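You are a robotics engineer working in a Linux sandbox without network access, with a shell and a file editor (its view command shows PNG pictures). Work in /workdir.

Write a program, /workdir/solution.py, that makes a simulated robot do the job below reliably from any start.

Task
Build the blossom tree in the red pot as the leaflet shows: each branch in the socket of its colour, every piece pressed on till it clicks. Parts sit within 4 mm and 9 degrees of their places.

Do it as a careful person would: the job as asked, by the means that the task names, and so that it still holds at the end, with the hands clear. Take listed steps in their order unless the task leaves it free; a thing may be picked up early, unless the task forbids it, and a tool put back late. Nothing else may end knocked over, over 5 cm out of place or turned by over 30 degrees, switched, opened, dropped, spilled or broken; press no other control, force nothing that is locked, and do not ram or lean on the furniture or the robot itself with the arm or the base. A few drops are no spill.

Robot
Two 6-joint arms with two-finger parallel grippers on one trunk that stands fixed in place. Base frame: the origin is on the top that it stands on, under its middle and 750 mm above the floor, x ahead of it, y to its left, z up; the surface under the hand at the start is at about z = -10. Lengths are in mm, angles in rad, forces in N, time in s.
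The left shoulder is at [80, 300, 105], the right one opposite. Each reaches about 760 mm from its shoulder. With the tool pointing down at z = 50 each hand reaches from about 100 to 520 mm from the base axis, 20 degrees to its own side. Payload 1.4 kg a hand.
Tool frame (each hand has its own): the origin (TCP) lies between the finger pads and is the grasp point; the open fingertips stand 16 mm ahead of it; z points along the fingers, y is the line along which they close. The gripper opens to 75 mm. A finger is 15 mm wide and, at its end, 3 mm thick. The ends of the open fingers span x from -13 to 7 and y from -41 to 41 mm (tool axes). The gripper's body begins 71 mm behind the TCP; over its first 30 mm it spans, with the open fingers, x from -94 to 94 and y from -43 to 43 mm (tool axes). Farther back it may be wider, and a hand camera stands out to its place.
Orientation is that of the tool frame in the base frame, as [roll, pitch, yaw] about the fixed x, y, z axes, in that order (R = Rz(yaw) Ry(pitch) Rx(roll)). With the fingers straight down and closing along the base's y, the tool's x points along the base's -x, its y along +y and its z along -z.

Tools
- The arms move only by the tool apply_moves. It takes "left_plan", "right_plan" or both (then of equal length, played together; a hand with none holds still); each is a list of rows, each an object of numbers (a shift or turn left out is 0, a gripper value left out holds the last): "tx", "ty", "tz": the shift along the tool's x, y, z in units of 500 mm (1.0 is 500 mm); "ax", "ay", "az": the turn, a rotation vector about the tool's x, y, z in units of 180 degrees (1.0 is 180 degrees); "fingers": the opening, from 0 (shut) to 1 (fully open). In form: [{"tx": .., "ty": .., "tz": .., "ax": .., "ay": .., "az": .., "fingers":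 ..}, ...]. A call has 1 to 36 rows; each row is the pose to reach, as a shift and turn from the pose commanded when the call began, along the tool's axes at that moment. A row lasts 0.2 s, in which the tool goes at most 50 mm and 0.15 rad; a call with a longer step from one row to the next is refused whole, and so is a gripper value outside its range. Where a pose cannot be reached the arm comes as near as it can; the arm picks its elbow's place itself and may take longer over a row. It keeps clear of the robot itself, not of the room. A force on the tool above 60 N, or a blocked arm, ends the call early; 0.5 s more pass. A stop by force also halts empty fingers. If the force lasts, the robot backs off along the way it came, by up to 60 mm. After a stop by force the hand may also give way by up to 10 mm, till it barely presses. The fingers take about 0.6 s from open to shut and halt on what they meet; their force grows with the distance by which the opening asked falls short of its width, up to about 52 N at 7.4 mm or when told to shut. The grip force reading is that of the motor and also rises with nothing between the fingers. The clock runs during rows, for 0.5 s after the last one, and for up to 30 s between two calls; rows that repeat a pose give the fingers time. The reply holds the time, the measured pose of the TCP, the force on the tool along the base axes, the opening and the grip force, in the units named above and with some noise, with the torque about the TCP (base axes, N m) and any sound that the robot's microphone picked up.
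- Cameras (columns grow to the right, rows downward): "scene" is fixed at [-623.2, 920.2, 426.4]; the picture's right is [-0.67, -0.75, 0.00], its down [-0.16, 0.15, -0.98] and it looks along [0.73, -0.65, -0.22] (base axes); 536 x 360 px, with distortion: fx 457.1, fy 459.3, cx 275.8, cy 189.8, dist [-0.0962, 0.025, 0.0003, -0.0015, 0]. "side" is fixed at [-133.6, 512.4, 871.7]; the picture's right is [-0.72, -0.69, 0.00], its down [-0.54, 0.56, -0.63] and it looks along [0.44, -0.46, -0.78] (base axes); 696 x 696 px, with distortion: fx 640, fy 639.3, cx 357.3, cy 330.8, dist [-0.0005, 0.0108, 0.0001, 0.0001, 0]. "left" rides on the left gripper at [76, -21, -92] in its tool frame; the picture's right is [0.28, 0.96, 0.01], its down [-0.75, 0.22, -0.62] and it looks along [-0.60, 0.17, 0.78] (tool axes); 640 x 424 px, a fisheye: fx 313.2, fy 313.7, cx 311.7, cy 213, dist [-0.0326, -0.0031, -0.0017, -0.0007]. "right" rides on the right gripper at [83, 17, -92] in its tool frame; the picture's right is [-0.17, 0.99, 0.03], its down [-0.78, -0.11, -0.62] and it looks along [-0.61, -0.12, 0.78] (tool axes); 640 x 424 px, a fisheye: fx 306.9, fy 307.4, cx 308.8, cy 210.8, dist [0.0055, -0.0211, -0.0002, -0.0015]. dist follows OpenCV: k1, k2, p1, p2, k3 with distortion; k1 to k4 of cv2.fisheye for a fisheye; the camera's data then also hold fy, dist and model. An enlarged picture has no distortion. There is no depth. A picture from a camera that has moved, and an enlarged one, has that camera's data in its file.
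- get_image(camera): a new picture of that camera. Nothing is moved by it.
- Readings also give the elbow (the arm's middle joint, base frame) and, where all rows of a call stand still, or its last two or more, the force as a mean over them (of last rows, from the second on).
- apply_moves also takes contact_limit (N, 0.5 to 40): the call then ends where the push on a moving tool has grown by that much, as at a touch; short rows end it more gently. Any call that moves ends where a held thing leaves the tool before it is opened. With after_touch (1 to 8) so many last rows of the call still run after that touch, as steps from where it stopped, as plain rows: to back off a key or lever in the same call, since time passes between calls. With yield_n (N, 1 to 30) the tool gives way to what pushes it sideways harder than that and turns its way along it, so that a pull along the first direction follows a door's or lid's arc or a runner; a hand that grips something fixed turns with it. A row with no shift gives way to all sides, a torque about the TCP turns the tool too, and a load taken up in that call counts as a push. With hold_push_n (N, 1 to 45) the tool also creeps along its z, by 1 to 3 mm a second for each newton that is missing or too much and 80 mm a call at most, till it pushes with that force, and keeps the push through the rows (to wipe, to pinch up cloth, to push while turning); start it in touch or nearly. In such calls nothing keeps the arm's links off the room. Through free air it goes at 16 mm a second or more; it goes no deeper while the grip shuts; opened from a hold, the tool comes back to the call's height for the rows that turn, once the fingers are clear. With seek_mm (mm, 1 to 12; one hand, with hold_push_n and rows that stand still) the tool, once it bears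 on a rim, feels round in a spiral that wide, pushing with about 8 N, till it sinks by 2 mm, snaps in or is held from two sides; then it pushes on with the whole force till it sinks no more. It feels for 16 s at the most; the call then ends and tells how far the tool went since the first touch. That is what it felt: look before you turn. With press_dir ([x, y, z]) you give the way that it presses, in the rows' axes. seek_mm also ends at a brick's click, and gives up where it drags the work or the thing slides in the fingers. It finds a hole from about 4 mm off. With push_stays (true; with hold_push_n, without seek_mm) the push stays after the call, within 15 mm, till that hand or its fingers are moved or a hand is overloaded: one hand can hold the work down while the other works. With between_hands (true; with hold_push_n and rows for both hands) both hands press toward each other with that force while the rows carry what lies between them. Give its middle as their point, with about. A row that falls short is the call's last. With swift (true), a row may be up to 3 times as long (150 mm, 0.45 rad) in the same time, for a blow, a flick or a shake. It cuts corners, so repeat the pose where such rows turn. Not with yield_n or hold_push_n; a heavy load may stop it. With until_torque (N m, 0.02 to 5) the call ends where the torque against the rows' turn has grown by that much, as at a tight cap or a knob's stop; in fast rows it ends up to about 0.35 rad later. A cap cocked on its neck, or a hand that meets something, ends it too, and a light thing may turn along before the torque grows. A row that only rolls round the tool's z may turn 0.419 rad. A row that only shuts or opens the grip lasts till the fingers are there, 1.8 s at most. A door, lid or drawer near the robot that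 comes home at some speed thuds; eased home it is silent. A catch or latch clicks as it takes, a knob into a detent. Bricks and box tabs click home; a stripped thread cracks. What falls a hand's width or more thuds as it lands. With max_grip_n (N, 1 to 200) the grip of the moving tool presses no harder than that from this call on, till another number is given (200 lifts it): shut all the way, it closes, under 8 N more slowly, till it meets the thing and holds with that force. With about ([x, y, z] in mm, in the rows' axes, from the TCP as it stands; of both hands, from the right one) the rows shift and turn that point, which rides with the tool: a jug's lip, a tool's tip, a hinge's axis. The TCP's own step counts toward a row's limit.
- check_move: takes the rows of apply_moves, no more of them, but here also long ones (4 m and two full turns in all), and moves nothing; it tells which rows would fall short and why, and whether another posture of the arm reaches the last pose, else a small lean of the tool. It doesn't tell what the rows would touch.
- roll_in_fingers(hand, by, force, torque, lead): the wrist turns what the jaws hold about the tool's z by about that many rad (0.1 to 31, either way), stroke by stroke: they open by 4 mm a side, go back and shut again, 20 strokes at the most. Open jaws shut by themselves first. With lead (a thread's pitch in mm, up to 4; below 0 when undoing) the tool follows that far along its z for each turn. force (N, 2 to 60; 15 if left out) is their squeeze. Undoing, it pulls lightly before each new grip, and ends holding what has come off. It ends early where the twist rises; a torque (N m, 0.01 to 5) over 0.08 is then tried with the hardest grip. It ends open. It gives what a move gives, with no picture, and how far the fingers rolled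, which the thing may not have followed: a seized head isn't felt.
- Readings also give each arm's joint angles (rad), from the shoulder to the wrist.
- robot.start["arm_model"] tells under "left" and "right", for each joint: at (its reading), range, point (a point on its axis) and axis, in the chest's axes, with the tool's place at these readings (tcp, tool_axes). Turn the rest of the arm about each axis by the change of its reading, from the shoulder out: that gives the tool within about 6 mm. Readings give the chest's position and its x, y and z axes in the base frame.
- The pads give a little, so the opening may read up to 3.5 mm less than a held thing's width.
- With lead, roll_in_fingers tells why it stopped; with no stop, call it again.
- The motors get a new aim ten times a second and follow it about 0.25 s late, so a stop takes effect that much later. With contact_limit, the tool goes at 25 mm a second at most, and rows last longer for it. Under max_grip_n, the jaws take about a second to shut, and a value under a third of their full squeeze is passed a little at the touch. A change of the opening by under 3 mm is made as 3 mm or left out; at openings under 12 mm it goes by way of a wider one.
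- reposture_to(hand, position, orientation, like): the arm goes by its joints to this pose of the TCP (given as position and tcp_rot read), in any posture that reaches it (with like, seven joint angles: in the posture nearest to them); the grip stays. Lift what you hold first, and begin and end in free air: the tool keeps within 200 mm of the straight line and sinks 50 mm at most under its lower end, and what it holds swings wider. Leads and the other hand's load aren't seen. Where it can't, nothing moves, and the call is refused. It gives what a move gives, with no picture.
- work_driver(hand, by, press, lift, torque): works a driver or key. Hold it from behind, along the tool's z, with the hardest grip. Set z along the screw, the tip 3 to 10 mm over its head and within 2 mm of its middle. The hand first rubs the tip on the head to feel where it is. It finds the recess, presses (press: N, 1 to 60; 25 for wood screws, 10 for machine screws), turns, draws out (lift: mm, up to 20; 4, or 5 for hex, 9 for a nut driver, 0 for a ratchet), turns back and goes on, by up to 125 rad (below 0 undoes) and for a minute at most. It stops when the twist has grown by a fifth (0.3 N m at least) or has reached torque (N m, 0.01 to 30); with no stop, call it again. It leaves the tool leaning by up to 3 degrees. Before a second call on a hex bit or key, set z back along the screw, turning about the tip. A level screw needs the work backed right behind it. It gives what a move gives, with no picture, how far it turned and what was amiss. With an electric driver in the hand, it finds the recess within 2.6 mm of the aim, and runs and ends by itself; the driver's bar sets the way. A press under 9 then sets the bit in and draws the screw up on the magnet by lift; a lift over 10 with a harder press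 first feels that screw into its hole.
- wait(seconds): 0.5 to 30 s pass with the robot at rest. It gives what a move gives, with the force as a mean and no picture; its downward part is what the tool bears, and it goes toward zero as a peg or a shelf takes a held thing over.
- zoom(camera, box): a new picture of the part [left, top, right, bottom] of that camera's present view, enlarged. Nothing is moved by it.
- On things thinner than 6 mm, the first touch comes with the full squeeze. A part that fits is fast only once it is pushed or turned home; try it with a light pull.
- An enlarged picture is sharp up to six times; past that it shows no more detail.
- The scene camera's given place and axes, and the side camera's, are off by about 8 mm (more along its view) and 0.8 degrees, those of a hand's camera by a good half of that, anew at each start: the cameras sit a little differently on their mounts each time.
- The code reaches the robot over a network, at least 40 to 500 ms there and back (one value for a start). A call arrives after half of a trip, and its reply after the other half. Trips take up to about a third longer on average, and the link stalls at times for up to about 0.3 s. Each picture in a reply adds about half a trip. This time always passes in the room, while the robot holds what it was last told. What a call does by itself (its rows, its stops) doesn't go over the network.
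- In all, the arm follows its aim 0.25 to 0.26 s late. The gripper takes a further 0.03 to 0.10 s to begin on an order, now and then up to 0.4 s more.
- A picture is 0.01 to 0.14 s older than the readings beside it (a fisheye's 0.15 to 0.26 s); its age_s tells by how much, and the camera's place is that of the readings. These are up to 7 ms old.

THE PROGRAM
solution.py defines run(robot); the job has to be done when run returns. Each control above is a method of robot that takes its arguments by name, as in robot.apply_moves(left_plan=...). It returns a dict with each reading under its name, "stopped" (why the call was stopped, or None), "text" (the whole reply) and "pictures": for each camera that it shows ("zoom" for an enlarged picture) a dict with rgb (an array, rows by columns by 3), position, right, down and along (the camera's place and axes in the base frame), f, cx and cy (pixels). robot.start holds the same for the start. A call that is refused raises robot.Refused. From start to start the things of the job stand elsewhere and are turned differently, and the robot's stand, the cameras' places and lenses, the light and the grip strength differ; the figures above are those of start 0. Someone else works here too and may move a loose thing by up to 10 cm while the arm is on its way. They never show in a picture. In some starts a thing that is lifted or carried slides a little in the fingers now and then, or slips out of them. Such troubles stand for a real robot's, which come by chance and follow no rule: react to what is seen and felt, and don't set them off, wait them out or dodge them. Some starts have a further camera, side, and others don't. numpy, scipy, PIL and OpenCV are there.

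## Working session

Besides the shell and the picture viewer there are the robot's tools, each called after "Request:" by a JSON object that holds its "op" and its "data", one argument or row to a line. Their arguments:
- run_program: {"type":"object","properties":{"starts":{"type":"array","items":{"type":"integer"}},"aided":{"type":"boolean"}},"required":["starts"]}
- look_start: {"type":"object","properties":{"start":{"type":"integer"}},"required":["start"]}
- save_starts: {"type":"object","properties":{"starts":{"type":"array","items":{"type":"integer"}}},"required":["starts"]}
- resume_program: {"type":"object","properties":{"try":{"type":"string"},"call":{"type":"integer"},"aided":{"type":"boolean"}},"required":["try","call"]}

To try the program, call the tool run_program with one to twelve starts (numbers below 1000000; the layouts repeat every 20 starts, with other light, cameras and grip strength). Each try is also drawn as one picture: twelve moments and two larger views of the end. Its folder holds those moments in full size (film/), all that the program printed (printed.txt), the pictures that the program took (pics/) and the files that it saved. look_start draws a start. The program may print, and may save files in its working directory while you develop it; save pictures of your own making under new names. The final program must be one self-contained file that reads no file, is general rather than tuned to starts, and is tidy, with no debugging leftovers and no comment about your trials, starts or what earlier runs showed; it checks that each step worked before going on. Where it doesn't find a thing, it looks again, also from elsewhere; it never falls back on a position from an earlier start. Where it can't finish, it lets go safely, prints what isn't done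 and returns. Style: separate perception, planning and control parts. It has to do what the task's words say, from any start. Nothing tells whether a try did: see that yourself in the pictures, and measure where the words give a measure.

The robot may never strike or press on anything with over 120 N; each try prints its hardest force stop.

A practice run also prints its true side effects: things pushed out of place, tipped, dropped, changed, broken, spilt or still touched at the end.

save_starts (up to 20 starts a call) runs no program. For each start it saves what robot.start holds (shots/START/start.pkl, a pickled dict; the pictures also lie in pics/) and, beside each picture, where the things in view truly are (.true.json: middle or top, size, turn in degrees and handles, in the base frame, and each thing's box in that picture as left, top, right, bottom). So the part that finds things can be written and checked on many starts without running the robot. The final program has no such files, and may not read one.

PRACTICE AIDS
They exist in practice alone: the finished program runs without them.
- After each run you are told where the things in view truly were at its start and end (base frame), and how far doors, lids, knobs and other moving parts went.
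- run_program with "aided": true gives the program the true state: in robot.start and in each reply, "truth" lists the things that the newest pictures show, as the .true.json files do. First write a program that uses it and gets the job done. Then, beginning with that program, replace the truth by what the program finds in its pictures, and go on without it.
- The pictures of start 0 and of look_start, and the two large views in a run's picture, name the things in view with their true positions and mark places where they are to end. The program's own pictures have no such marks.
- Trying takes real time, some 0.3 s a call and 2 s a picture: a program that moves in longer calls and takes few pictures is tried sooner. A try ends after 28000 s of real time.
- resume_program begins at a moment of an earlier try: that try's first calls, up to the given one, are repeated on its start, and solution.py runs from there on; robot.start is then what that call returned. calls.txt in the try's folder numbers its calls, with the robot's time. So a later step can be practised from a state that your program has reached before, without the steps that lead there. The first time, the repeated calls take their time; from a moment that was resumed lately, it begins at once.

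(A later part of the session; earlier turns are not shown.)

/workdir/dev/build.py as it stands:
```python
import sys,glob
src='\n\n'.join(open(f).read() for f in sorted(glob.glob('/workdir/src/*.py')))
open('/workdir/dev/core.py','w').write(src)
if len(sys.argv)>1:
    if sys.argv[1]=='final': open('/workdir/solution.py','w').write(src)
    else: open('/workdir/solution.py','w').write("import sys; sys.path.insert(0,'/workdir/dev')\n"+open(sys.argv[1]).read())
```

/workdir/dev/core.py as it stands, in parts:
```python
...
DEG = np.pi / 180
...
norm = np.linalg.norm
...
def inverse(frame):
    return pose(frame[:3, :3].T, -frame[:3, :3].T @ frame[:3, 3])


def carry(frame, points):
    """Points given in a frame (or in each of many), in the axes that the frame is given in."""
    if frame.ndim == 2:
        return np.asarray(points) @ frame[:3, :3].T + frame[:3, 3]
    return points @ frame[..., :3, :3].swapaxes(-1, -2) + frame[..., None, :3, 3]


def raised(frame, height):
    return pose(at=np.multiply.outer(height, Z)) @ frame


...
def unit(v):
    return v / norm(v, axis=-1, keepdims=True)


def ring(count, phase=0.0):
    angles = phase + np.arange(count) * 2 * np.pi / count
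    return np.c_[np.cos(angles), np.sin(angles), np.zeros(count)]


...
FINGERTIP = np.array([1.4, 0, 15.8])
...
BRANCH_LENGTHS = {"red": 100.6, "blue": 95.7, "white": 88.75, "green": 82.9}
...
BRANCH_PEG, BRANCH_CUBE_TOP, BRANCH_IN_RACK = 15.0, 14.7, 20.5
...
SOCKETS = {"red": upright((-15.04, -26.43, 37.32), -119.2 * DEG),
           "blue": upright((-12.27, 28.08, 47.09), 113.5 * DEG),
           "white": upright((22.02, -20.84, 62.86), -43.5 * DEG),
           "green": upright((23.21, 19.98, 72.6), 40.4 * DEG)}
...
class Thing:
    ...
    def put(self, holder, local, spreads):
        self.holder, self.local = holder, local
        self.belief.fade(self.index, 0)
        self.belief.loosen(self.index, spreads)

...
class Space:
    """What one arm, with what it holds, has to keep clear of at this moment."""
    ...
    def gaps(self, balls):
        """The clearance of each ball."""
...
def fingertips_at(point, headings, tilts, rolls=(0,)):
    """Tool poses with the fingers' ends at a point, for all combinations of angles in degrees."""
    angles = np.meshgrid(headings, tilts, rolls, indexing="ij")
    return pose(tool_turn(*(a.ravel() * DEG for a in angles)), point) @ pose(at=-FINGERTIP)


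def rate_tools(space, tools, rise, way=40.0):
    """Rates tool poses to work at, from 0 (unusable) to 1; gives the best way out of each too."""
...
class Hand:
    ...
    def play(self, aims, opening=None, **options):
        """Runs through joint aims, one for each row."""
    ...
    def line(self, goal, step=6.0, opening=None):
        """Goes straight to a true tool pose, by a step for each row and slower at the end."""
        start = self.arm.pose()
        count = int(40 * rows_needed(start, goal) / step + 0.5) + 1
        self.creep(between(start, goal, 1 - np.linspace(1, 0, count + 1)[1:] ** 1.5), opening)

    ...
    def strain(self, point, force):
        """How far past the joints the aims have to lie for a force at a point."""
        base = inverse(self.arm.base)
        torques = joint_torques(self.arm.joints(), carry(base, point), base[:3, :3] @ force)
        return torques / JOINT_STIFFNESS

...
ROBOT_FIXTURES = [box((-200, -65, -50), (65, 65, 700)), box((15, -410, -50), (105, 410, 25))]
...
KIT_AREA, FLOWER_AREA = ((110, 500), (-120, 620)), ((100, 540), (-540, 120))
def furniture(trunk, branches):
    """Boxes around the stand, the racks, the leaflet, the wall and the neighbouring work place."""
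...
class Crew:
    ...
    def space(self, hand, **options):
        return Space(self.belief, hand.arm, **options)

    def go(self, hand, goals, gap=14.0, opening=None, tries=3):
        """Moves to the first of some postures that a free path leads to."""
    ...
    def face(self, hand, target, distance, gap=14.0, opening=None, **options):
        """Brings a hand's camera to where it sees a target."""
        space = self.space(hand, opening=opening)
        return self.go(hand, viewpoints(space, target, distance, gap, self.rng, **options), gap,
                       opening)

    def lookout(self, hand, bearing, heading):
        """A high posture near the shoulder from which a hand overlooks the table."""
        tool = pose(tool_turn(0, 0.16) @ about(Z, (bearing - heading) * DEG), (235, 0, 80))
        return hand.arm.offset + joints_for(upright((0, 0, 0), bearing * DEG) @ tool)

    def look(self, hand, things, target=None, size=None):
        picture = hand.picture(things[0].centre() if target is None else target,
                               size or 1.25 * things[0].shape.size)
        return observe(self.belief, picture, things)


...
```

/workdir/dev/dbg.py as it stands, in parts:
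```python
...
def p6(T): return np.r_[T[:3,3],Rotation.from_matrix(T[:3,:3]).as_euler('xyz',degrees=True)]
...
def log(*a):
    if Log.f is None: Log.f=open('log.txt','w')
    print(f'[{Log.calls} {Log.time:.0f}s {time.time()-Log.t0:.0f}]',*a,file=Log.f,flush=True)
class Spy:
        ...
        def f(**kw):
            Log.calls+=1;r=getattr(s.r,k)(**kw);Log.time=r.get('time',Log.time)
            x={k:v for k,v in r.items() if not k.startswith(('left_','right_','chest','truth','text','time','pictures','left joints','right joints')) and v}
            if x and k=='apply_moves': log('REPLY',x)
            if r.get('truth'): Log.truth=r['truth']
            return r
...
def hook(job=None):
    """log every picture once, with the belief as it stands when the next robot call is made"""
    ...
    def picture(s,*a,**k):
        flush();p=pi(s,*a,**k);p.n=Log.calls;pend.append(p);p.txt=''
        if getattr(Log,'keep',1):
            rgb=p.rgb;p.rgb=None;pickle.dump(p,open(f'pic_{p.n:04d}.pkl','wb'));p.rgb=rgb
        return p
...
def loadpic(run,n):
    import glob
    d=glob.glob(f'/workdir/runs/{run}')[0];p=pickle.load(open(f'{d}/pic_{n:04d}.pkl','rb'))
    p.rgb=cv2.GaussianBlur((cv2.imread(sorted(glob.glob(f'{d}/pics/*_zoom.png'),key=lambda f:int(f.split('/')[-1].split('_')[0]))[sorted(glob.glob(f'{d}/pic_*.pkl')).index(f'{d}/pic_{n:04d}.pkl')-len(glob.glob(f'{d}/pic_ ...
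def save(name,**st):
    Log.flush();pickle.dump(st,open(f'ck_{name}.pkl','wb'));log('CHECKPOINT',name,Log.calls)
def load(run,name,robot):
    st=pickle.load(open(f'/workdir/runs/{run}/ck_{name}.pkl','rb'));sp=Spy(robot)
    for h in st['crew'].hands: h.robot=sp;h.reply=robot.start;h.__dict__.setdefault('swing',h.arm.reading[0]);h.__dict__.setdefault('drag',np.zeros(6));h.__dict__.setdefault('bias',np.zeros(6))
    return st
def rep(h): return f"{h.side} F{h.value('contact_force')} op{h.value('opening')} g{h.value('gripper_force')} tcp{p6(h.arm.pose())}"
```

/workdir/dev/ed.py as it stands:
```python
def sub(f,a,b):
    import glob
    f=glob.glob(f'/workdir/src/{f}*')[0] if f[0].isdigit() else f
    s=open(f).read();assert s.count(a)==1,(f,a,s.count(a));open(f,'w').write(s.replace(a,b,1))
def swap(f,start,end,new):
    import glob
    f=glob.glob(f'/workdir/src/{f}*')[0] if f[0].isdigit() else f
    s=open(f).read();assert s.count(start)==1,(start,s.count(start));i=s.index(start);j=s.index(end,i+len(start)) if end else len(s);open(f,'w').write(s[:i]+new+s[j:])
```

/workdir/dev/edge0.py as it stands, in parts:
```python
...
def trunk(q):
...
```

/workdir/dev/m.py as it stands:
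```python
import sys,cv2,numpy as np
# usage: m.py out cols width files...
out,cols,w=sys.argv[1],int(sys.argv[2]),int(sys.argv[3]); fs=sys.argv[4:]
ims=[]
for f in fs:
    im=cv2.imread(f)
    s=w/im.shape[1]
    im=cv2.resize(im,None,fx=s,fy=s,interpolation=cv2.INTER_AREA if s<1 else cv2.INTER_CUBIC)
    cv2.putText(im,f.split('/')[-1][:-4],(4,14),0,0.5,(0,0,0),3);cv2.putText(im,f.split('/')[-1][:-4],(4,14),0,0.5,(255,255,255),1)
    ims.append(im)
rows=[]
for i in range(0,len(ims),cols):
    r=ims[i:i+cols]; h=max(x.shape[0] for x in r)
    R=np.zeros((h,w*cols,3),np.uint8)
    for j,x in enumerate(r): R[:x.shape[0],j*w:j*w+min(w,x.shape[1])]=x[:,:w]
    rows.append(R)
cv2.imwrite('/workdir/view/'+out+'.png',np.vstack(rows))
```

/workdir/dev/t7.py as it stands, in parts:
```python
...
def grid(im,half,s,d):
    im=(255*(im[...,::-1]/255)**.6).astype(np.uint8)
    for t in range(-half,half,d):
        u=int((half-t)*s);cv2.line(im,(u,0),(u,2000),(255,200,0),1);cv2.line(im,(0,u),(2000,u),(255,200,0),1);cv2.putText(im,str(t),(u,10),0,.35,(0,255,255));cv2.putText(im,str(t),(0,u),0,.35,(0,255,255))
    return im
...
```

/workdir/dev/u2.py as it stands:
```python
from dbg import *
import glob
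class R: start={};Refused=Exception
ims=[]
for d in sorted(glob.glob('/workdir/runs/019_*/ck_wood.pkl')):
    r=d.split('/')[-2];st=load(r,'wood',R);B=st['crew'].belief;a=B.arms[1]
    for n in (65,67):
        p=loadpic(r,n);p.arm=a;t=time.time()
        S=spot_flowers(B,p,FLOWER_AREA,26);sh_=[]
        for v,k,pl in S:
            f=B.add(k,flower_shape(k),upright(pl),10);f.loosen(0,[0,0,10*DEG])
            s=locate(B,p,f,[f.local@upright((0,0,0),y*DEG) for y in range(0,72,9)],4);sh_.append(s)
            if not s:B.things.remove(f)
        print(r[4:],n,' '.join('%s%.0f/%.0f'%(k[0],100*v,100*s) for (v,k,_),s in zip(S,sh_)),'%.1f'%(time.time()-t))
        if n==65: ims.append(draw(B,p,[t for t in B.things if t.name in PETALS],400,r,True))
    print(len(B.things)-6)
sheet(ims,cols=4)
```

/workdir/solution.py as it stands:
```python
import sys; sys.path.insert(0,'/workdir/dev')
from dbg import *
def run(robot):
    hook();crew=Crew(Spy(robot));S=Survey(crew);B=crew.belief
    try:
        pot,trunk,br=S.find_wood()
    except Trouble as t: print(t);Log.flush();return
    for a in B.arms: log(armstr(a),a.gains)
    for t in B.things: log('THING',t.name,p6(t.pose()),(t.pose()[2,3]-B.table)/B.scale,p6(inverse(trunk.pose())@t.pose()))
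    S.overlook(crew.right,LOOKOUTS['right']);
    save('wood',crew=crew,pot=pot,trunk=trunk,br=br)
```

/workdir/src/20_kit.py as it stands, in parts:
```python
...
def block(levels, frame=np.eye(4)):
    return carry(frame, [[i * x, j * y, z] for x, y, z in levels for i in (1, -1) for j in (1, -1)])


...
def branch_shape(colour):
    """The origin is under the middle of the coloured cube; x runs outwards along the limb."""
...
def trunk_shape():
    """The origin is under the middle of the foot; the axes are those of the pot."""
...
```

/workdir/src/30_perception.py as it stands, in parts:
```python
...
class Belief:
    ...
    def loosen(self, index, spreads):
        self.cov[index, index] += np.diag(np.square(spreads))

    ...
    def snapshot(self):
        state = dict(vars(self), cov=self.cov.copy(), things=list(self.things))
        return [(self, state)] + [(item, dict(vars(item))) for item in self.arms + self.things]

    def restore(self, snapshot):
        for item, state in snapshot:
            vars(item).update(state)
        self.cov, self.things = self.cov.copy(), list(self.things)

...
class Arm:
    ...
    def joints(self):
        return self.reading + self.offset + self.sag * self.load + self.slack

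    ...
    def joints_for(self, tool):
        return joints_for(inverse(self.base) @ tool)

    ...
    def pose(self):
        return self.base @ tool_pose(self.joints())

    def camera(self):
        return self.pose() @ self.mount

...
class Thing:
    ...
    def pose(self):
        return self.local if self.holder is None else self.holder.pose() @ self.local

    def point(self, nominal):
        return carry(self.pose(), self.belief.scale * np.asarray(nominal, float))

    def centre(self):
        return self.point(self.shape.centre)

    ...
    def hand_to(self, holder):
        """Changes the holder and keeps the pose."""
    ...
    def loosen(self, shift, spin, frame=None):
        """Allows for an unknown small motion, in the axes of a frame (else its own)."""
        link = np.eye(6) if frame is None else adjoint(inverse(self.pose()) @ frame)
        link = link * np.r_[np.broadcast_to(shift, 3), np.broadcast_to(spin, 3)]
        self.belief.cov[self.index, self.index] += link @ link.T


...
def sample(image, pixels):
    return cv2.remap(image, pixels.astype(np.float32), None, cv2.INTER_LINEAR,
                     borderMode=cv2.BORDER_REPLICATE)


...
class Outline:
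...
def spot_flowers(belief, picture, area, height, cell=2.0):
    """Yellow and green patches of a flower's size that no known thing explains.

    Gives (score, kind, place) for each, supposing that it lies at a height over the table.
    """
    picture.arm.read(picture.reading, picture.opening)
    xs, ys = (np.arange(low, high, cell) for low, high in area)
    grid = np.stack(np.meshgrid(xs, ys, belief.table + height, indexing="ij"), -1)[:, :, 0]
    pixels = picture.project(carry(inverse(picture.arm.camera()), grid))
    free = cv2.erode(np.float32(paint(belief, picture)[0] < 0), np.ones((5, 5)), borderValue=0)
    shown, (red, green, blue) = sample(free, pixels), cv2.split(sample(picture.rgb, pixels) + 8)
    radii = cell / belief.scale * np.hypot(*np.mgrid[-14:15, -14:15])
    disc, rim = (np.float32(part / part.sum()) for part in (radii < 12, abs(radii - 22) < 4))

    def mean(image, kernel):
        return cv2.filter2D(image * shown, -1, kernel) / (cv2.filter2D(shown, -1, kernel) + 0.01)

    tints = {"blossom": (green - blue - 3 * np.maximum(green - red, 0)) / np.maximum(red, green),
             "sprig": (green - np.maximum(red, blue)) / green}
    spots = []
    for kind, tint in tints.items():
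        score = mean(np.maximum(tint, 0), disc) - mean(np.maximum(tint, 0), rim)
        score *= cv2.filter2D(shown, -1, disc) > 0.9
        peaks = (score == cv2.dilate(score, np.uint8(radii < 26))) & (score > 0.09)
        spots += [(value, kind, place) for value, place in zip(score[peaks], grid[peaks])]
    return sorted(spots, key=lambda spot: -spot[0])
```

```bash
cd /workdir/dev; cat >> dbg.py <<'E'
def picns(r): return sorted(int(f[-8:-4]) for f in __import__('glob').glob(f'/workdir/runs/{r}/pic_*.pkl'))
class NoRobot: start={};Refused=Exception
E
sed -i 's/for n in (65,67)/for n in picns(r)[-2:]/; s/if n==65/if n==picns(r)[-2]/' u2.py; python3 u2.py
```

```text
start21 66 s39/62 s39/70 s38/91 b38/68 b37/69 s36/80 b30/69 b27/68 b21/0 b20/0 b20/0 b19/0 b18/69 b18/46 b17/43 b16/0 b16/74 b15/0 b14/51 b14/0 b13/0 b11/0 34.9
start21 68 b38/67 b34/71 b25/46 b24/0 b23/61 b20/0 b19/0 b15/0 b15/57 b14/0 s13/0 b11/0 b11/0 b11/0 b9/0 24.4
18
start22 65 b42/67 b40/63 b39/82 b37/76 s35/64 s35/100 b35/52 s34/96 b32/64 s32/94 b31/73 b30/70 b25/74 b25/68 b22/0 b20/0 b18/65 b16/0 b15/41 b15/0 b14/0 b13/0 b13/0 b12/40 b11/0 b11/54 b10/0 s10/0 39.4
start22 67 b22/56 b21/52 b16/65 b14/0 b13/67 b11/0 b10/0 b10/0 11.6
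22
start23 65 b46/75 b44/62 b43/67 s41/65 b40/69 b40/73 s40/78 s39/68 b38/76 s37/100 b37/74 b34/81 b30/64 b29/57 b21/0 b15/0 b13/43 b12/0 b10/0 b10/0 b9/0 31.4
start23 67 b17/47 b15/48 b13/48 b12/65 b10/0 7.9
19
start24 65 b53/74 b49/80 b46/49 b45/66 s43/69 s42/86 s42/60 b40/52 b34/0 b33/62 b29/59 b28/63 b22/53 b21/0 b17/0 b15/47 b15/46 b14/0 b12/69 b11/61 b10/0 b9/0 33.8
start24 67 s42/54 b39/61 b30/52 b27/55 b25/0 b23/69 b23/56 b21/48 b15/54 b15/0 b15/0 b14/46 b14/61 b12/60 b9/0 25.0
27
start28 65 b44/70 b40/64 b38/67 b37/84 s36/100 b36/79 b35/72 s35/95 b34/0 b33/76 b32/74 s31/87 s30/78 b30/0 b21/56 b20/59 b19/46 b19/58 b16/40 b14/53 b13/0 b12/0 b11/46 b11/0 b10/0 43.4
start28 67 b28/56 b26/0 b16/0 b14/45 b11/0 b9/0 b9/0 11.3
21
start29 65 b53/61 b51/59 b51/53 b51/61 b49/58 b49/66 b49/60 b47/58 b46/61 b45/62 s39/67 s38/69 s36/84 s32/95 b18/0 b11/0 25.6
start29 67 b23/0 b10/0 3.4
14
start34 65 b56/74 b52/56 b48/55 b44/55 b43/69 s43/66 b42/70 s42/79 s40/78 b39/59 s38/88 b37/57 b28/50 b27/0 b23/45 b20/0 b18/0 b16/48 b16/57 b16/0 b13/0 b13/0 b11/0 b10/0 b10/0 43.0
start34 67 b56/71 b37/46 b28/46 b19/0 b17/40 b17/0 b14/0 b14/0 b11/0 b11/0 b10/64 b10/0 b9/0 24.9
21
start38 65 b50/83 s42/89 s42/93 b41/63 b39/88 b37/75 b36/87 s35/88 b35/56 b35/68 b35/74 s34/100 b30/45 b29/55 b25/73 b23/54 b19/0 b17/0 b13/55 b12/0 b12/69 s12/0 s12/0 s10/0 s10/0 b9/0 b9/0 49.0
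start38 67 b24/0 b23/0 b21/41 b19/50 b18/48 b17/43 b16/0 b15/50 b15/0 b14/0 s14/0 b13/67 b12/0 b11/0 s11/0 s10/0 b10/0 b10/0 s10/0 b10/0 b9/0 s9/0 39.9
24
```

View /workdir/view/a.png

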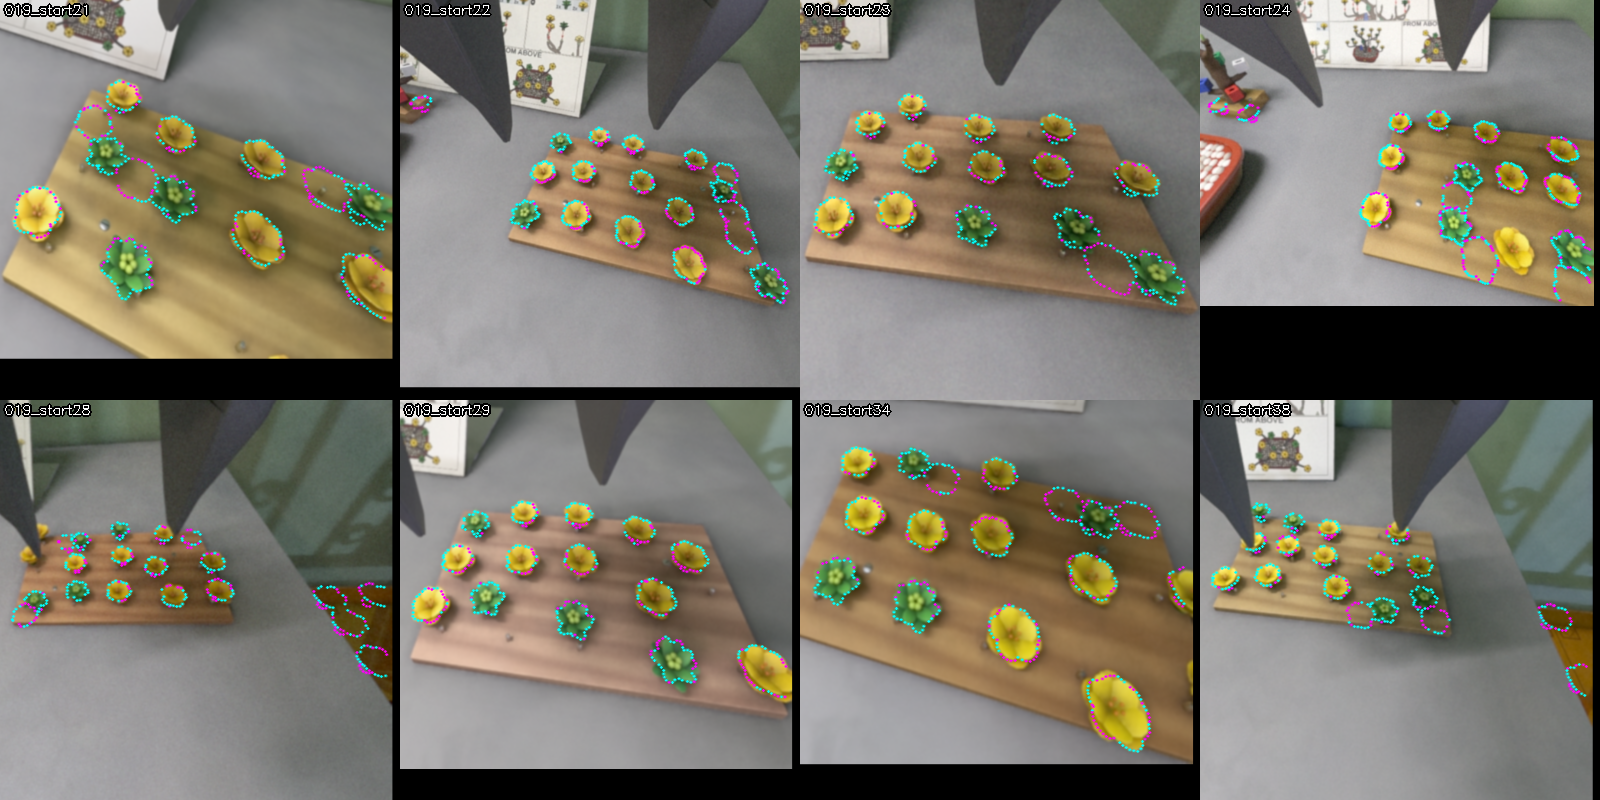

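```bash
cd /workdir/dev; python3 - <<'E'
from ed import *
swap('30','''    shown, (red, green, blue) = sample''',None,'''    shown, (red, green, blue) = sample(free, pixels), cv2.split(sample(picture.rgb, pixels))
    offsets = cell / belief.scale * np.moveaxis(np.mgrid[-15:16, -15:16], 0, -1)

    def patch(radius, at=(0, 0)):
        inside = np.float32(norm(offsets - at, axis=2) < radius)
        return inside / inside.sum()

    tints = {"blossom": green - blue - 3 * np.maximum(green - red, 0),
             "sprig": 2 * green - 1.4 * red - 0.6 * blue}
    spots = []
    for kind, tint in tints.items():
        tint = np.maximum(tint, 0)
        middle = cv2.filter2D(tint, -1, patch(13))
        around = np.sort([cv2.filter2D(tint, -1, patch(5, 23 * at[:2])) for at in ring(10)], 0)
        score = (middle - around[-4:].mean(0)) / (middle + 25)
        peaks = ((score == cv2.dilate(score, np.uint8(patch(24) > 0))) & (score > 0.2)
                 & (cv2.filter2D(shown, -1, patch(15)) > 0.9))
        spots += [(value, kind, place) for value, place in zip(score[peaks], grid[peaks])]
    return sorted(spots, key=lambda spot: -spot[0])
''')
E
python3 build.py
cat > u2.py <<'E'
from dbg import *
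import glob
ims=[]
for d in sorted(glob.glob('/workdir/runs/01[3459]_*/ck_wood.pkl')):
    r=d.split('/')[-2];st=load(r,'wood',NoRobot);B=st['crew'].belief;a=B.arms[1];A=[]
    for n in picns(r)[-3:]:
        p=loadpic(r,n);p.arm=a;t=time.time()
        A+=spot_flowers(B,p,FLOWER_AREA,27)
    A.sort(key=lambda s:-s[0]);K=[]
    for v,k,pl in A:
        m=[x for x in K if norm(x[2]-pl)<24]
        if m: m[0][3].append(norm(m[0][2]-pl))
        else: K.append((v,k,pl,[]))
    print(r,*[' '.join('%s%.0f'%('|'*(i==N),100*x[0])+(str(x[2][:2].astype(int)) if i>=N and x[0]>.3 else '') for i,x in enumerate([x for x in K if x[1]==k]))+' ;' for k,N in (('blossom',10),('sprig',4))],np.percentile(sum([x[3] for x in K],[0]),[50,100]),'%.1f'%(time.time()-t))
E
python3 u2.py
```

```text
014_start18 73 70 69 69 68 36 ; 79 78 78 37 ; [ 2.   18.97] 0.1
015_start0 29 22 22 ; 47 35 ; [2. 8.] 0.1
019_start21 61 59 56 52 47 45 44 37 36 35 |26 22 21 ; 82 82 81 76 |56[ 278 -170] 55[ 308 -302] 52[ 366 -248] 50[ 366 -314] 48[ 304 -366] 46[ 516 -182] 38[ 484 -112] 25 ; [ 2.83 23.41] 0.1
019_start22 64 59 55 54 53 53 52 52 51 47 |47[ 354 -234] 45[506  28] 39[486 -60] 32[452 -82] 26 ; 79 78 76 75 |41[538  20] 40[518 -34] ; [ 2. 22.] 0.1
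019_start23 73 63 61 60 59 59 58 58 57 56 |40[538 -84] ; 82 82 82 80 |31[520 -66] ; [2.   8.25] 0.1
019_start24 71 65 56 47 33 32 29 22 ; 84 84 83 81 |63[ 256 -178] 60[ 296 -308] 60[ 288 -352] 60[ 308 -184] 60[ 238 -296] 59[ 346 -294] 56[ 292 -402] 53[ 328 -370] 38[ 522 -206] 29 28 ; [ 2.   15.62] 0.1
019_start28 61 61 61 59 59 58 57 57 44 26 |25 ; 79 76 75 73 ; [ 2.   23.41] 0.1
019_start29 73 71 71 71 71 69 69 68 68 68 |32[492 -36] 30[458 -56] ; 81 81 80 78 |33[538  -6] ; [ 2.   14.14] 0.1
019_start34 69 41 40 27 25 25 24 21 ; 82 82 80 80 |70[ 250 -282] 70[ 226 -332] 70[ 308 -172] 70[ 304 -222] 69[ 312 -270] 68[ 292 -336] 67[ 368 -276] 65[ 294 -400] 65[ 242 -392] 30 26 22 ; [ 2. 22.] 0.1
019_start38 62 59 58 57 57 51 42 ; 80 79 78 74 |61[ 316 -120] 56[ 324 -198] 56[ 368 -236] 56[ 410 -162] 53[ 382 -278] 28 ; [ 2. 22.] 0.1
```

```bash
cd /workdir/dev; python3 - <<'E'
from ed import *
sub('30','"sprig": 2 * green - 1.4 * red - 0.6 * blue}','"sprig": np.minimum(2 * (green - red), green - blue)}')
sub('u2.py','A+=spot_flowers(B,p,FLOWER_AREA,27)','B.fixtures=ROBOT_FIXTURES+furniture(st["trunk"],st["br"].values());sp=Space(B,a,ignore=B.things+B.arms);A+=[s for s in spot_flowers(B,p,FLOWER_AREA,27) if sp.gaps(np.array([[*s[2],8]]))>0]')
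sub('u2.py','01[3459]','01[349]')
E
python3 build.py; python3 u2.py
```

```text
014_start18 73 70 69 69 68 ; 69 69 68 ; [ 2.83 10.  ] 0.1
019_start21 61 50 47 45 45 44 43 43 42 37 |26 22 ; 73 73 72 67 |21 ; [ 4.47 22.8 ] 0.1
019_start22 64 59 55 54 53 53 52 52 51 47 |32[452 -82] 26 ; 69 68 67 65 ; [2.   5.66] 0.1
019_start23 73 63 61 60 59 59 58 58 57 56 ; 73 73 73 70 ; [2.   4.47] 0.1
019_start24 71 65 57 57 54 52 52 52 51 49 ; 75 73 73 70 ; [2.   4.47] 0.1
019_start28 61 61 61 59 59 58 57 57 ; 69 66 66 65 ; [ 2.83 23.41] 0.1
019_start29 73 71 71 71 71 69 69 68 68 68 ; 71 70 70 68 ; [2.41 4.47] 0.1
019_start34 69 64 63 63 63 62 61 61 61 60 |24 ; 72 72 70 70 ; [2.   2.83] 0.1
019_start38 62 59 58 57 57 57 56 56 53 53 ; 71 71 70 ; [2.   4.47] 0.1
```

```bash
cd /workdir/dev; cat > e2.py <<'E'
from dbg import *
def run(robot):
    hook();st=load('018_start0','planted',robot);crew=st['crew'];B=crew.belief;L,R=crew.hands;pot,trunk,br=st['pot'],st['trunk'],st['br'];s=B.scale
    trunk.shape=trunk_shape()
    for c in br: br[c].shape=branch_shape(c)
    def sc(T): return pose(T[:3,:3],s*T[:3,3])
    for c in ('red','blue'):
        th=br[c];ln=BRANCH_LENGTHS[c];seat=lambda:trunk.pose()@sc(SOCKETS[c])
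        rel=lambda:p6(inverse(seat())@th.pose())
        crew.go(R,[crew.lookout(R,25,25)])
        G=np.concatenate([fingertips_at(s*np.array((f*ln,-3.4,13.4)),(0,180),range(-15,41,5),(0,)) for f in (.6,.65,.7)])@pose(at=7*Z)
        a,wa=rate_tools(crew.space(L,opening=17),th.pose()@G,22)
        snap=B.snapshot();th.put(trunk,sc(SOCKETS[c]),np.zeros(6));b,wb=rate_tools(crew.space(L,opening=17),th.pose()@G,20);B.restore(snap)
        i=(a*b).argmax();g=G[i];log(c,a[i],b[i],p6(g),wa[i],wb[i])
        log(crew.go(L,[L.arm.joints_for(pose(at=wa[i])@th.pose()@g)],opening=17))
        th.loosen(.5,DEG);crew.look(L,[th])
        L.line(pose(at=.35*wa[i])@th.pose()@g);crew.look(L,[th]);L.line(th.pose()@g);log('err',p6(inverse(th.pose()@g)@L.arm.pose()),rep(L))
        L.play([L.aim],0);log(rep(L))
        th.hand_to(L.arm);th.loosen(1,2*DEG,L.arm.pose());crew.look(L,[th]);log(p6(g@th.local))
        L.line(raised(L.arm.pose(),25));log(rep(L));th.loosen(1,3*DEG,L.arm.pose());crew.look(L,[th]);log(p6(g@th.local))
        goal=lambda h:raised(seat(),h)@inverse(th.local)
        log(crew.go(L,[L.arm.joints_for(goal(24))],10))
        tg=seat()[:3,3]+12*Z;own=unit(tg-L.arm.camera()[:3,3])
        log(crew.face(R,tg,(150,260),14,cost=lambda q,d:abs(d@own)+.15*norm(q-R.arm.joints(),axis=1)))
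        th.loosen(.7,1.5*DEG,L.arm.pose())
        crew.look(L,[th,trunk],(tg+th.centre())/2,150);log(rel())
        crew.look(R,[th,trunk],(tg+th.centre())/2,170);log(rel())
        L.line(goal(18));log(rel());crew.look(R,[th,trunk],tg,100);log(rel())
        for h in (10,5,1):
            L.line(goal(h),2);log(h,rel(),rep(L))
        th.loosen(1,3*DEG,L.arm.pose());crew.look(R,[th,trunk],(tg+th.centre())/2,170);log(rel())
        A=L.aim.copy();S=L.strain(th.point((10,0,0)),-Z)
        for f in range(2,15 if c=='red' else 5,2):
            L.play([A+S*(f-1),A+S*f,A+S*f]);log(f,rel(),rep(L))
            if L.reply.get('heard'):break
        L.play([A+S*x for x in np.linspace(f,0,4)]);log(rel(),rep(L))
        th.loosen(1,5*DEG,L.arm.pose());crew.look(R,[th,trunk],(tg+th.centre())/2,170);log(rel(),p6(g@th.local))
        th.hand_to(trunk);L.play([L.aim],17);L.line(pose(at=wb[i])@L.arm.pose(),8)
        th.loosen(1,2*DEG);crew.look(L,[th,trunk]);log(rel());crew.look(R,[th,trunk],(tg+th.centre())/2,170);log(rel())
        P=fingertips_at(s*BRANCH_CUBE_TOP*Z,range(0,360,15),(0,10,20,30,40),(-15,0,15))
        p,w=rate_tools(crew.space(L,opening=0),raised(th.pose()@P,8),10);j=(p*(-P[:,2,2])).argmax();log(p[j],p6(P[j]))
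        tips=carry(P[j],FINGERTIP+block([(5.6,2.7,0)]));low=tips[tips[:,2]<tips[:,2].min()+.3].mean(0);Pj=pose(at=s*BRANCH_CUBE_TOP*Z-low)@P[j]
        crew.go(L,[L.arm.joints_for(pose(at=w[j]+6*Z)@th.pose()@Pj)],10,opening=0);crew.look(L,[th,trunk],tg,150)
        L.line(raised(th.pose()@Pj,5));L.line(th.pose()@Pj);crew.look(R,[th,trunk],tg,100)
        A=L.aim.copy();S=L.strain(th.point((0,0,14)),-Z)
        for f in range(3,31,3):
            L.play([A+S*(f-1.5),A+S*f,A+S*f]);log(f,p6(inverse(th.pose()@Pj)@L.arm.pose()),rep(L))
            if L.reply.get('heard'):break
        crew.look(R,[],tg,100)
        L.play([A+S*x for x in np.linspace(f,0,4)]);L.line(raised(L.arm.pose(),6));L.line(pose(at=w[j])@L.arm.pose(),8)
        th.loosen(1,2*DEG);crew.look(L,[th,trunk],tg,150);log(rel());crew.look(R,[th,trunk],(tg+th.centre())/2,170);log(rel())
    save('two',**st);log('end')
E
python3 build.py e2.py
```

```text
(no output)
```

Request:
{"op": "resume_program", "data": {
  "try": "018_start0",
  "call": 129,
  "aided": true
}}

```text
start 0: the program ran to its end; ended at 393 s after 104 calls; force stops 0; side effects: the hand isn't clear of bt trunk; picture: runs/020_start0/film.png
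truly, at the start (base frame, mm): tree trunk middle [414.0, 143.0, 73.0], turned -88.0 degrees; red banded branch middle [276.0, 419.0, 30.0], turned -60.0 degrees; blue banded branch middle [373.0, 289.0, 30.0], turned 67.0 degrees; white banded branch middle [369.0, 429.0, 30.0], turned -136.0 degrees; green banded branch middle [280.0, 294.0, 30.0], turned 140.0 degrees; yellow blossom middle [305.0, -120.0, 11.0], turned -82.0 degrees; yellow blossom middle [405.0, -253.0, 11.0], turned -94.0 degrees; yellow blossom middle [298.0, -240.0, 11.0], turned -99.0 degrees; yellow blossom middle [371.0, -357.0, 11.0], turned -71.0 degrees; green leaf sprig middle [280.0, -304.0, 11.0], turned -97.0 degrees; yellow blossom middle [414.0, -118.0, 11.0], turned -102.0 degrees; yellow blossom middle [305.0, -185.0, 11.0], turned -88.0 degrees; green leaf sprig middle [330.0, -307.0, 11.0], turned -79.0 degrees; yellow blossom middle [342.0, -247.0, 11.0], turned -94.0 degrees; yellow blossom middle [426.0, -294.0, 11.0], turned -78.0 degrees; green leaf sprig middle [352.0, -183.0, 11.0], turned -91.0 degrees
truly, at the end (base frame, mm): tree trunk middle [287.0, 131.0, 94.0], turned -80.0 degrees; red banded branch middle [259.0, 45.0, 82.0], turned -78.0 degrees; blue banded branch middle [236.0, 194.0, 101.0], turned -80.0 degrees; white banded branch middle [369.0, 429.0, 30.0], turned -136.0 degrees; green banded branch middle [280.0, 294.0, 30.0], turned 140.0 degrees; yellow blossom middle [305.0, -120.0, 11.0], turned -82.0 degrees; yellow blossom middle [405.0, -253.0, 11.0], turned -94.0 degrees; yellow blossom middle [298.0, -240.0, 11.0], turned -99.0 degrees; yellow blossom middle [371.0, -357.0, 11.0], turned -71.0 degrees; green leaf sprig middle [280.0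, -304.0, 11.0], turned -97.0 degrees; yellow blossom middle [414.0, -118.0, 11.0], turned -102.0 degrees; yellow blossom middle [305.0, -185.0, 11.0], turned -88.0 degrees; green leaf sprig middle [330.0, -307.0, 11.0], turned -79.0 degrees; yellow blossom middle [342.0, -247.0, 11.0], turned -94.0 degrees; yellow blossom middle [426.0, -294.0, 11.0], turned -78.0 degrees; green leaf sprig middle [352.0, -183.0, 11.0], turned -91.0 degrees
```

```bash
cd /workdir/runs; sed 's/ tcp.*//; s/ s=.*//; s/  */ /g' 020_start0/log.txt | cut -c1-150
```

```text
[0 0s 46] start
[1 226s 48] red 0.35170751009851264 0.33996876038661106 [ 61.92 -3.41 22.24 180. 0. 180. ] [-0.02 -0.22 40. ] [-0.07 0.02 40. ]
[2 232s 52] True
[3 232s 53] see 3 left red branch:0.84 
[5 235s 55] see 5 left red branch:0.85 
[6 237s 57] err [ 1.02 0.04 -1.12 0.1 0.08 0.07] left F[0.4 0.3 1.2] op17.3 g0.1
[7 238s 58] left F[ 0.1 -0.3 1.3] op8.8 g52.1
[8 238s 59] see 8 left red branch:0.79 
[8 238s 59] [ 1.55 1.1 -0.16 -1.2 0.11 -2.17]
[9 241s 61] left F[ 0.6 -0.6 -1.1] op8.8 g52.2
[10 241s 62] see 10 left red branch:0.80 
[10 241s 62] [ 1.59 1.09 -0.21 -1.35 -0.05 -2.28]
[11 249s 69] True
[12 254s 74] True
[13 254s 75] see 13 left red branch:0.88 trunk:0.87 
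[13 254s 75] [ 1.46 2.95 26.17 0.43 -1.15 -0.42]
[14 254s 77] see 14 right red branch:0.69 trunk:0.87 
[14 254s 77] [ 1.05 2.69 26.99 0.49 -0.57 -0.26]
[15 257s 79] [-0.76 -0.51 17.49 -0.15 0.14 0.06]
[16 257s 80] see 16 right red branch:0.75 trunk:0.81 
[16 257s 80] [-1.4 -0.15 17.8 -0.18 0.24 0.04]
[17 260s 82] 10 [-1.58 -0.74 14.05 -0.1 0.55 0.03] left F[ 0.8 -2.8 3.1] op8.8 g51.9
[18 262s 84] 5 [-2.12 -0.61 12.88 0.36 0.51 0.04] left F[ 0.4 -2.7 5.2] op8.8 g51.8
[19 264s 86] 1 [-1.44 -0.3 10.78 0.63 0.55 -0.13] left F[-0.9 -4. 7.8] op8.8 g52.2
[20 264s 88] see 20 right red branch:0.64 trunk:0.83 
[20 264s 88] [-1.22 -0.89 13.87 0.22 3.06 -0.25]
[21 266s 90] 2 [-0.73 -1.14 12.46 0.38 2.69 -0.28] left F[-1.6 -1.1 5.9] op8.8 g51.8
[22 267s 91] 4 [ 1.14 -1.27 8.36 0.01 2.35 -0.38] left F[-2.4 0.6 5.9] op8.8 g51.5
[23 269s 92] 6 [ 2.06 -0.93 5.24 -0.02 2.3 -0.13] left F[-0.8 -1.3 6.8] op8.8 g52.2
[24 270s 94] 8 [ 4.24 -0.81 1.6 -0.45 2.01 -0.2 ] left F[-1.1 0.8 7. ] op8.8 g52.2
[25 271s 95] 10 [ 7.51 -0.66 -6.56 -0.87 1.27 -0.23] left F[-0.6 -0.5 4.8] op8.8 g52.3
[26 273s 97] 12 [ 7.89 -0.67 -7.2 -1.07 1.01 -0.24] left F[ 1.3 -0.5 6.2] op8.8 g52.0
[27 274s 98] 14 [ 8.2 -0.89 -8.26 -1.28 0.8 -0.25] left F[-0.7 1.1 6.8] op8.8 g52.3
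[28 276s 100] [ 5.62 -0.66 -5.74 -1.17 1.5 -0.37] left F[-1.3 -1.3 -0.6] op8.8 g52.3
[29 276s 101] see 29 right trunk:0.85 
[29 276s 101] [ 5.61 -0.65 -5.74 -1.18 1.52 -0.36] [ 1.24 0.55 3.55 -2.05 2.82 -2.58]
[32 280s 104] see 32 left red branch:0.57 trunk:0.89 
[32 280s 104] [ 5.87 1.14 0.99 -0.53 9.28 -0.62]
[33 280s 106] see 33 right trunk:0.87 
[33 280s 106] [ 5.87 1.15 0.99 -0.54 9.28 -0.62]
[33 280s 106] 0.9908581951023453 [ -1.9 -3.88 30. 165. 0. 135. ]
[35 284s 108] see 35 left red branch:0.59 trunk:0.82 
[38 288s 112] see 38 right trunk:0.81 
[39 290s 114] 3 [-0.55 1.16 -4.32 -0.52 0.59 0.29] left F[-1.8 3.6 5.6] op0.0 g40.2
[40 292s 115] 6 [-1.35 1.53 -3.88 -0.45 0.25 0.23] left F[-0.9 1. 8.2] op0.0 g40.0
[41 293s 117] 9 [-1.54 1.49 -3.61 -0.46 0.19 0.24] left F[ 0.4 -0.4 12. ] op0.0 g39.8
[42 294s 118] 12 [-1.88 1.25 -3.18 -0.47 0.09 0.18] left F[-0.8 0.3 15. ] op0.0 g40.2
[43 296s 120] 15 [-2.08 0.82 -2.78 -0.36 0.03 0.12] left F[-0.8 1.1 16.9] op0.0 g40.4
[44 297s 121] 18 [-2.49 0.16 -1.04 -0.14 -0.05 0.14] left F[-2.1 1.5 18.2] op0.0 g39.8
[45 298s 123] 21 [-3.39 -0.95 1.35 0.39 -0.29 0.23] left F[-2.4 0.5 21.2] op0.0 g40.6
[46 300s 125] 24 [-3.92 -1.57 2.62 0.42 -0.42 0.28] left F[-1.6 -0.5 23.7] op0.0 g39.8
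[47 301s 126] 27 [-4.39 -1.48 2.97 0.41 -0.58 0.2 ] left F[-0.8 -0.7 24.6] op0.0 g40.2
[48 302s 128] 30 [-5.08 -1.21 3.43 0.39 -0.69 0.23] left F[-1.8 0.7 25.9] op0.0 g40.3
[49 302s 129] see 49 right | miss
[53 308s 134] see 53 left red branch:0.63 trunk:0.82 
[53 308s 134] [ 5.11 0.75 5.38 -5.21 13.49 1.63]
[54 308s 136] see 54 right trunk:0.86 
[54 308s 136] [ 5.11 0.75 5.38 -5.21 13.49 1.63]
[55 314s 138] blue 0.3705876029942943 0.36131536441306344 [ 61.74 -3.41 22.32 180. 5. -0. ] [ 0.21 -2.06 39.95] [-1.1 1.42 39.96]
[57 326s 145] True
[58 326s 146] see 58 left blue branch:0.90 
[60 328s 148] see 60 left blue branch:0.83 
[61 330s 149] err [-0.24 0.77 -0.29 -0.06 -0.08 -0.06] left F[-0.9 -0.6 0.7] op17.0 g0.1
[62 331s 150] left F[-0.8 0.2 1.2] op9.4 g52.3
[63 331s 151] see 63 left blue branch:0.84 
[63 331s 151] [-0.02 0.16 0.25 -1.95 -0.35 -2.02]
[64 334s 154] left F[-0.6 0.2 -0.3] op9.4 g52.1
[65 334s 155] see 65 left blue branch:0.79 
[65 334s 155] [-0.06 -0.45 0.25 -2.05 -0.39 -1.4 ]
[66 341s 161] True
[67 345s 164] True
[68 345s 165] see 68 left blue branch:0.80 trunk:0.79 
[68 345s 165] [ 1.3 -3.78 25.28 -0.28 -0.19 2.35]
[69 345s 166] see 69 right blue branch:0.82 trunk:0.76 
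[69 345s 166] [ 0.79 -3.87 24.88 -0.18 -0.22 2.38]
[70 347s 168] [-0.46 0.35 17.87 -0.14 0.07 -0.06]
[71 347s 169] see 71 right blue branch:0.69 trunk:0.63 
[71 347s 169] [-0.14 0.59 17.67 -0.06 -0.02 -0.07]
[72 350s 171] 10 [ 0.04 0.38 10.3 -0.16 -0.02 -0.34] left F[-0.2 -0.1 1.2] op9.2 g52.1
[73 352s 173] 5 [-0.05 0.27 4.9 0.05 0.07 -0.1 ] left F[-0.4 -0.3 0.4] op9.2 g51.9
[74 353s 174] 1 [ 0.02 0.06 1.78 0.11 -0.09 0.14] left F[ 0. -0.1 2.6] op9.2 g52.2
[75 353s 175] see 75 right blue branch:0.76 trunk:0.68 
[75 353s 175] [ 0.22 -0.04 1.77 0.23 -0.06 0.34]
[76 355s 177] 2 [ 0.62 -0.11 1.68 0.17 0.05 0.27] left F[ 1.5 -1.5 4.5] op9.2 g51.6
[77 356s 179] 4 [0.73 0.01 1.02 0.35 0.07 0.25] left F[-1.2 0.6 5. ] op9.2 g51.8
[78 358s 180] [ 0.2 -0.28 1.52 0.35 0.07 0.31] left F[-1.8 0.4 0.6] op9.2 g51.9
[79 358s 182] see 79 right blue branch:0.77 trunk:0.69 
[79 358s 182] [ 0.15 -0.2 1.77 0.4 0.23 0.29] [-0.28 -1.9 0.39 -1.96 -0.24 0.34]
[82 362s 185] see 82 left blue branch:0.89 trunk:0.85 
[82 362s 185] [ 1. -0.14 1.9 -0.76 2.89 1.12]
[83 362s 186] see 83 right blue branch:0.81 trunk:0.75 
[83 362s 186] [ 0.94 -0.17 1.92 -0.74 3.01 1.19]
[83 362s 186] 0.6622220532748041 [ 7.65 -0.12 28.63 162.81 28.88 -38.5 ]
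[85 367s 189] see 85 left blue branch:0.81 trunk:0.82 
[88 371s 193] see 88 right trunk:0.63 
[89 373s 194] 3 [-0.44 -0.67 0.1 -0.07 -0.18 0.17] left F[0.1 0.7 3.4] op0.0 g37.7
[90 374s 196] 6 [ 0.1 -0.96 0.2 0.01 0.03 0.08] left F[ 0.5 -0.1 4.9] op0.0 g38.2
[91 376s 197] 9 [ 0.49 -2.02 0.53 0.27 -0.01 0.29] left F[ 1.3 -0.4 8.8] op0.0 g38.2
[92 377s 199] 12 [ 2.23 -3.35 1.5 0.65 0.44 -0.04] left F[ 0.8 -0.1 10.1] op0.0 g38.1
[93 378s 200] 15 [ 3.28 -4.62 2.31 0.8 0.48 -0.05] left F[ 1.5 0.2 11.8] op0.0 g37.8
[94 380s 202] 18 [ 3.93 -5.17 2.53 0.88 0.55 0.08] left F[ 1.3 -1.4 13.9] op0.0 g37.7
[95 381s 203] 21 [ 4.11 -6.12 2.89 1.16 0.55 0.01] left F[ 0.7 -1.3 15.6] op0.0 g38.0
[96 382s 205] 24 [ 6.33 -7.6 3.98 1.49 1.03 -0.06] left F[-1. 0.8 17.7] op0.0 g38.3
[97 384s 207] 27 [ 6.61 -8.85 4.2 1.82 0.89 0.06] left F[-1.3 -0.5 21.5] op0.0 g37.9
[98 385s 208] 30 [ 6.86 -9.17 4.15 1.8 0.96 -0.12] left F[ 0. -0.6 23.3] op0.0 g37.9
[99 385s 209] see 99 right | miss
[103 392s 216] see 103 left blue branch:0.83 trunk:0.81 
[103 392s 216] [ 0.96 0.22 2.24 -1.03 3.01 1.02]
[104 392s 217] see 104 right blue branch:0.84 trunk:0.76 
[104 392s 217] [ 0.83 0.2 2.08 -1.08 3.06 1.14]
[104 392s 217] CHECKPOINT two 104
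[104 392s 217] end
```

```bash
cd /workdir/dev; rm -f ../view/a.png; python3 m.py a 3 533 ../runs/020_start0/ov_00{16,20,54,71,88,99}.jpg
```

```text
(no output)
```

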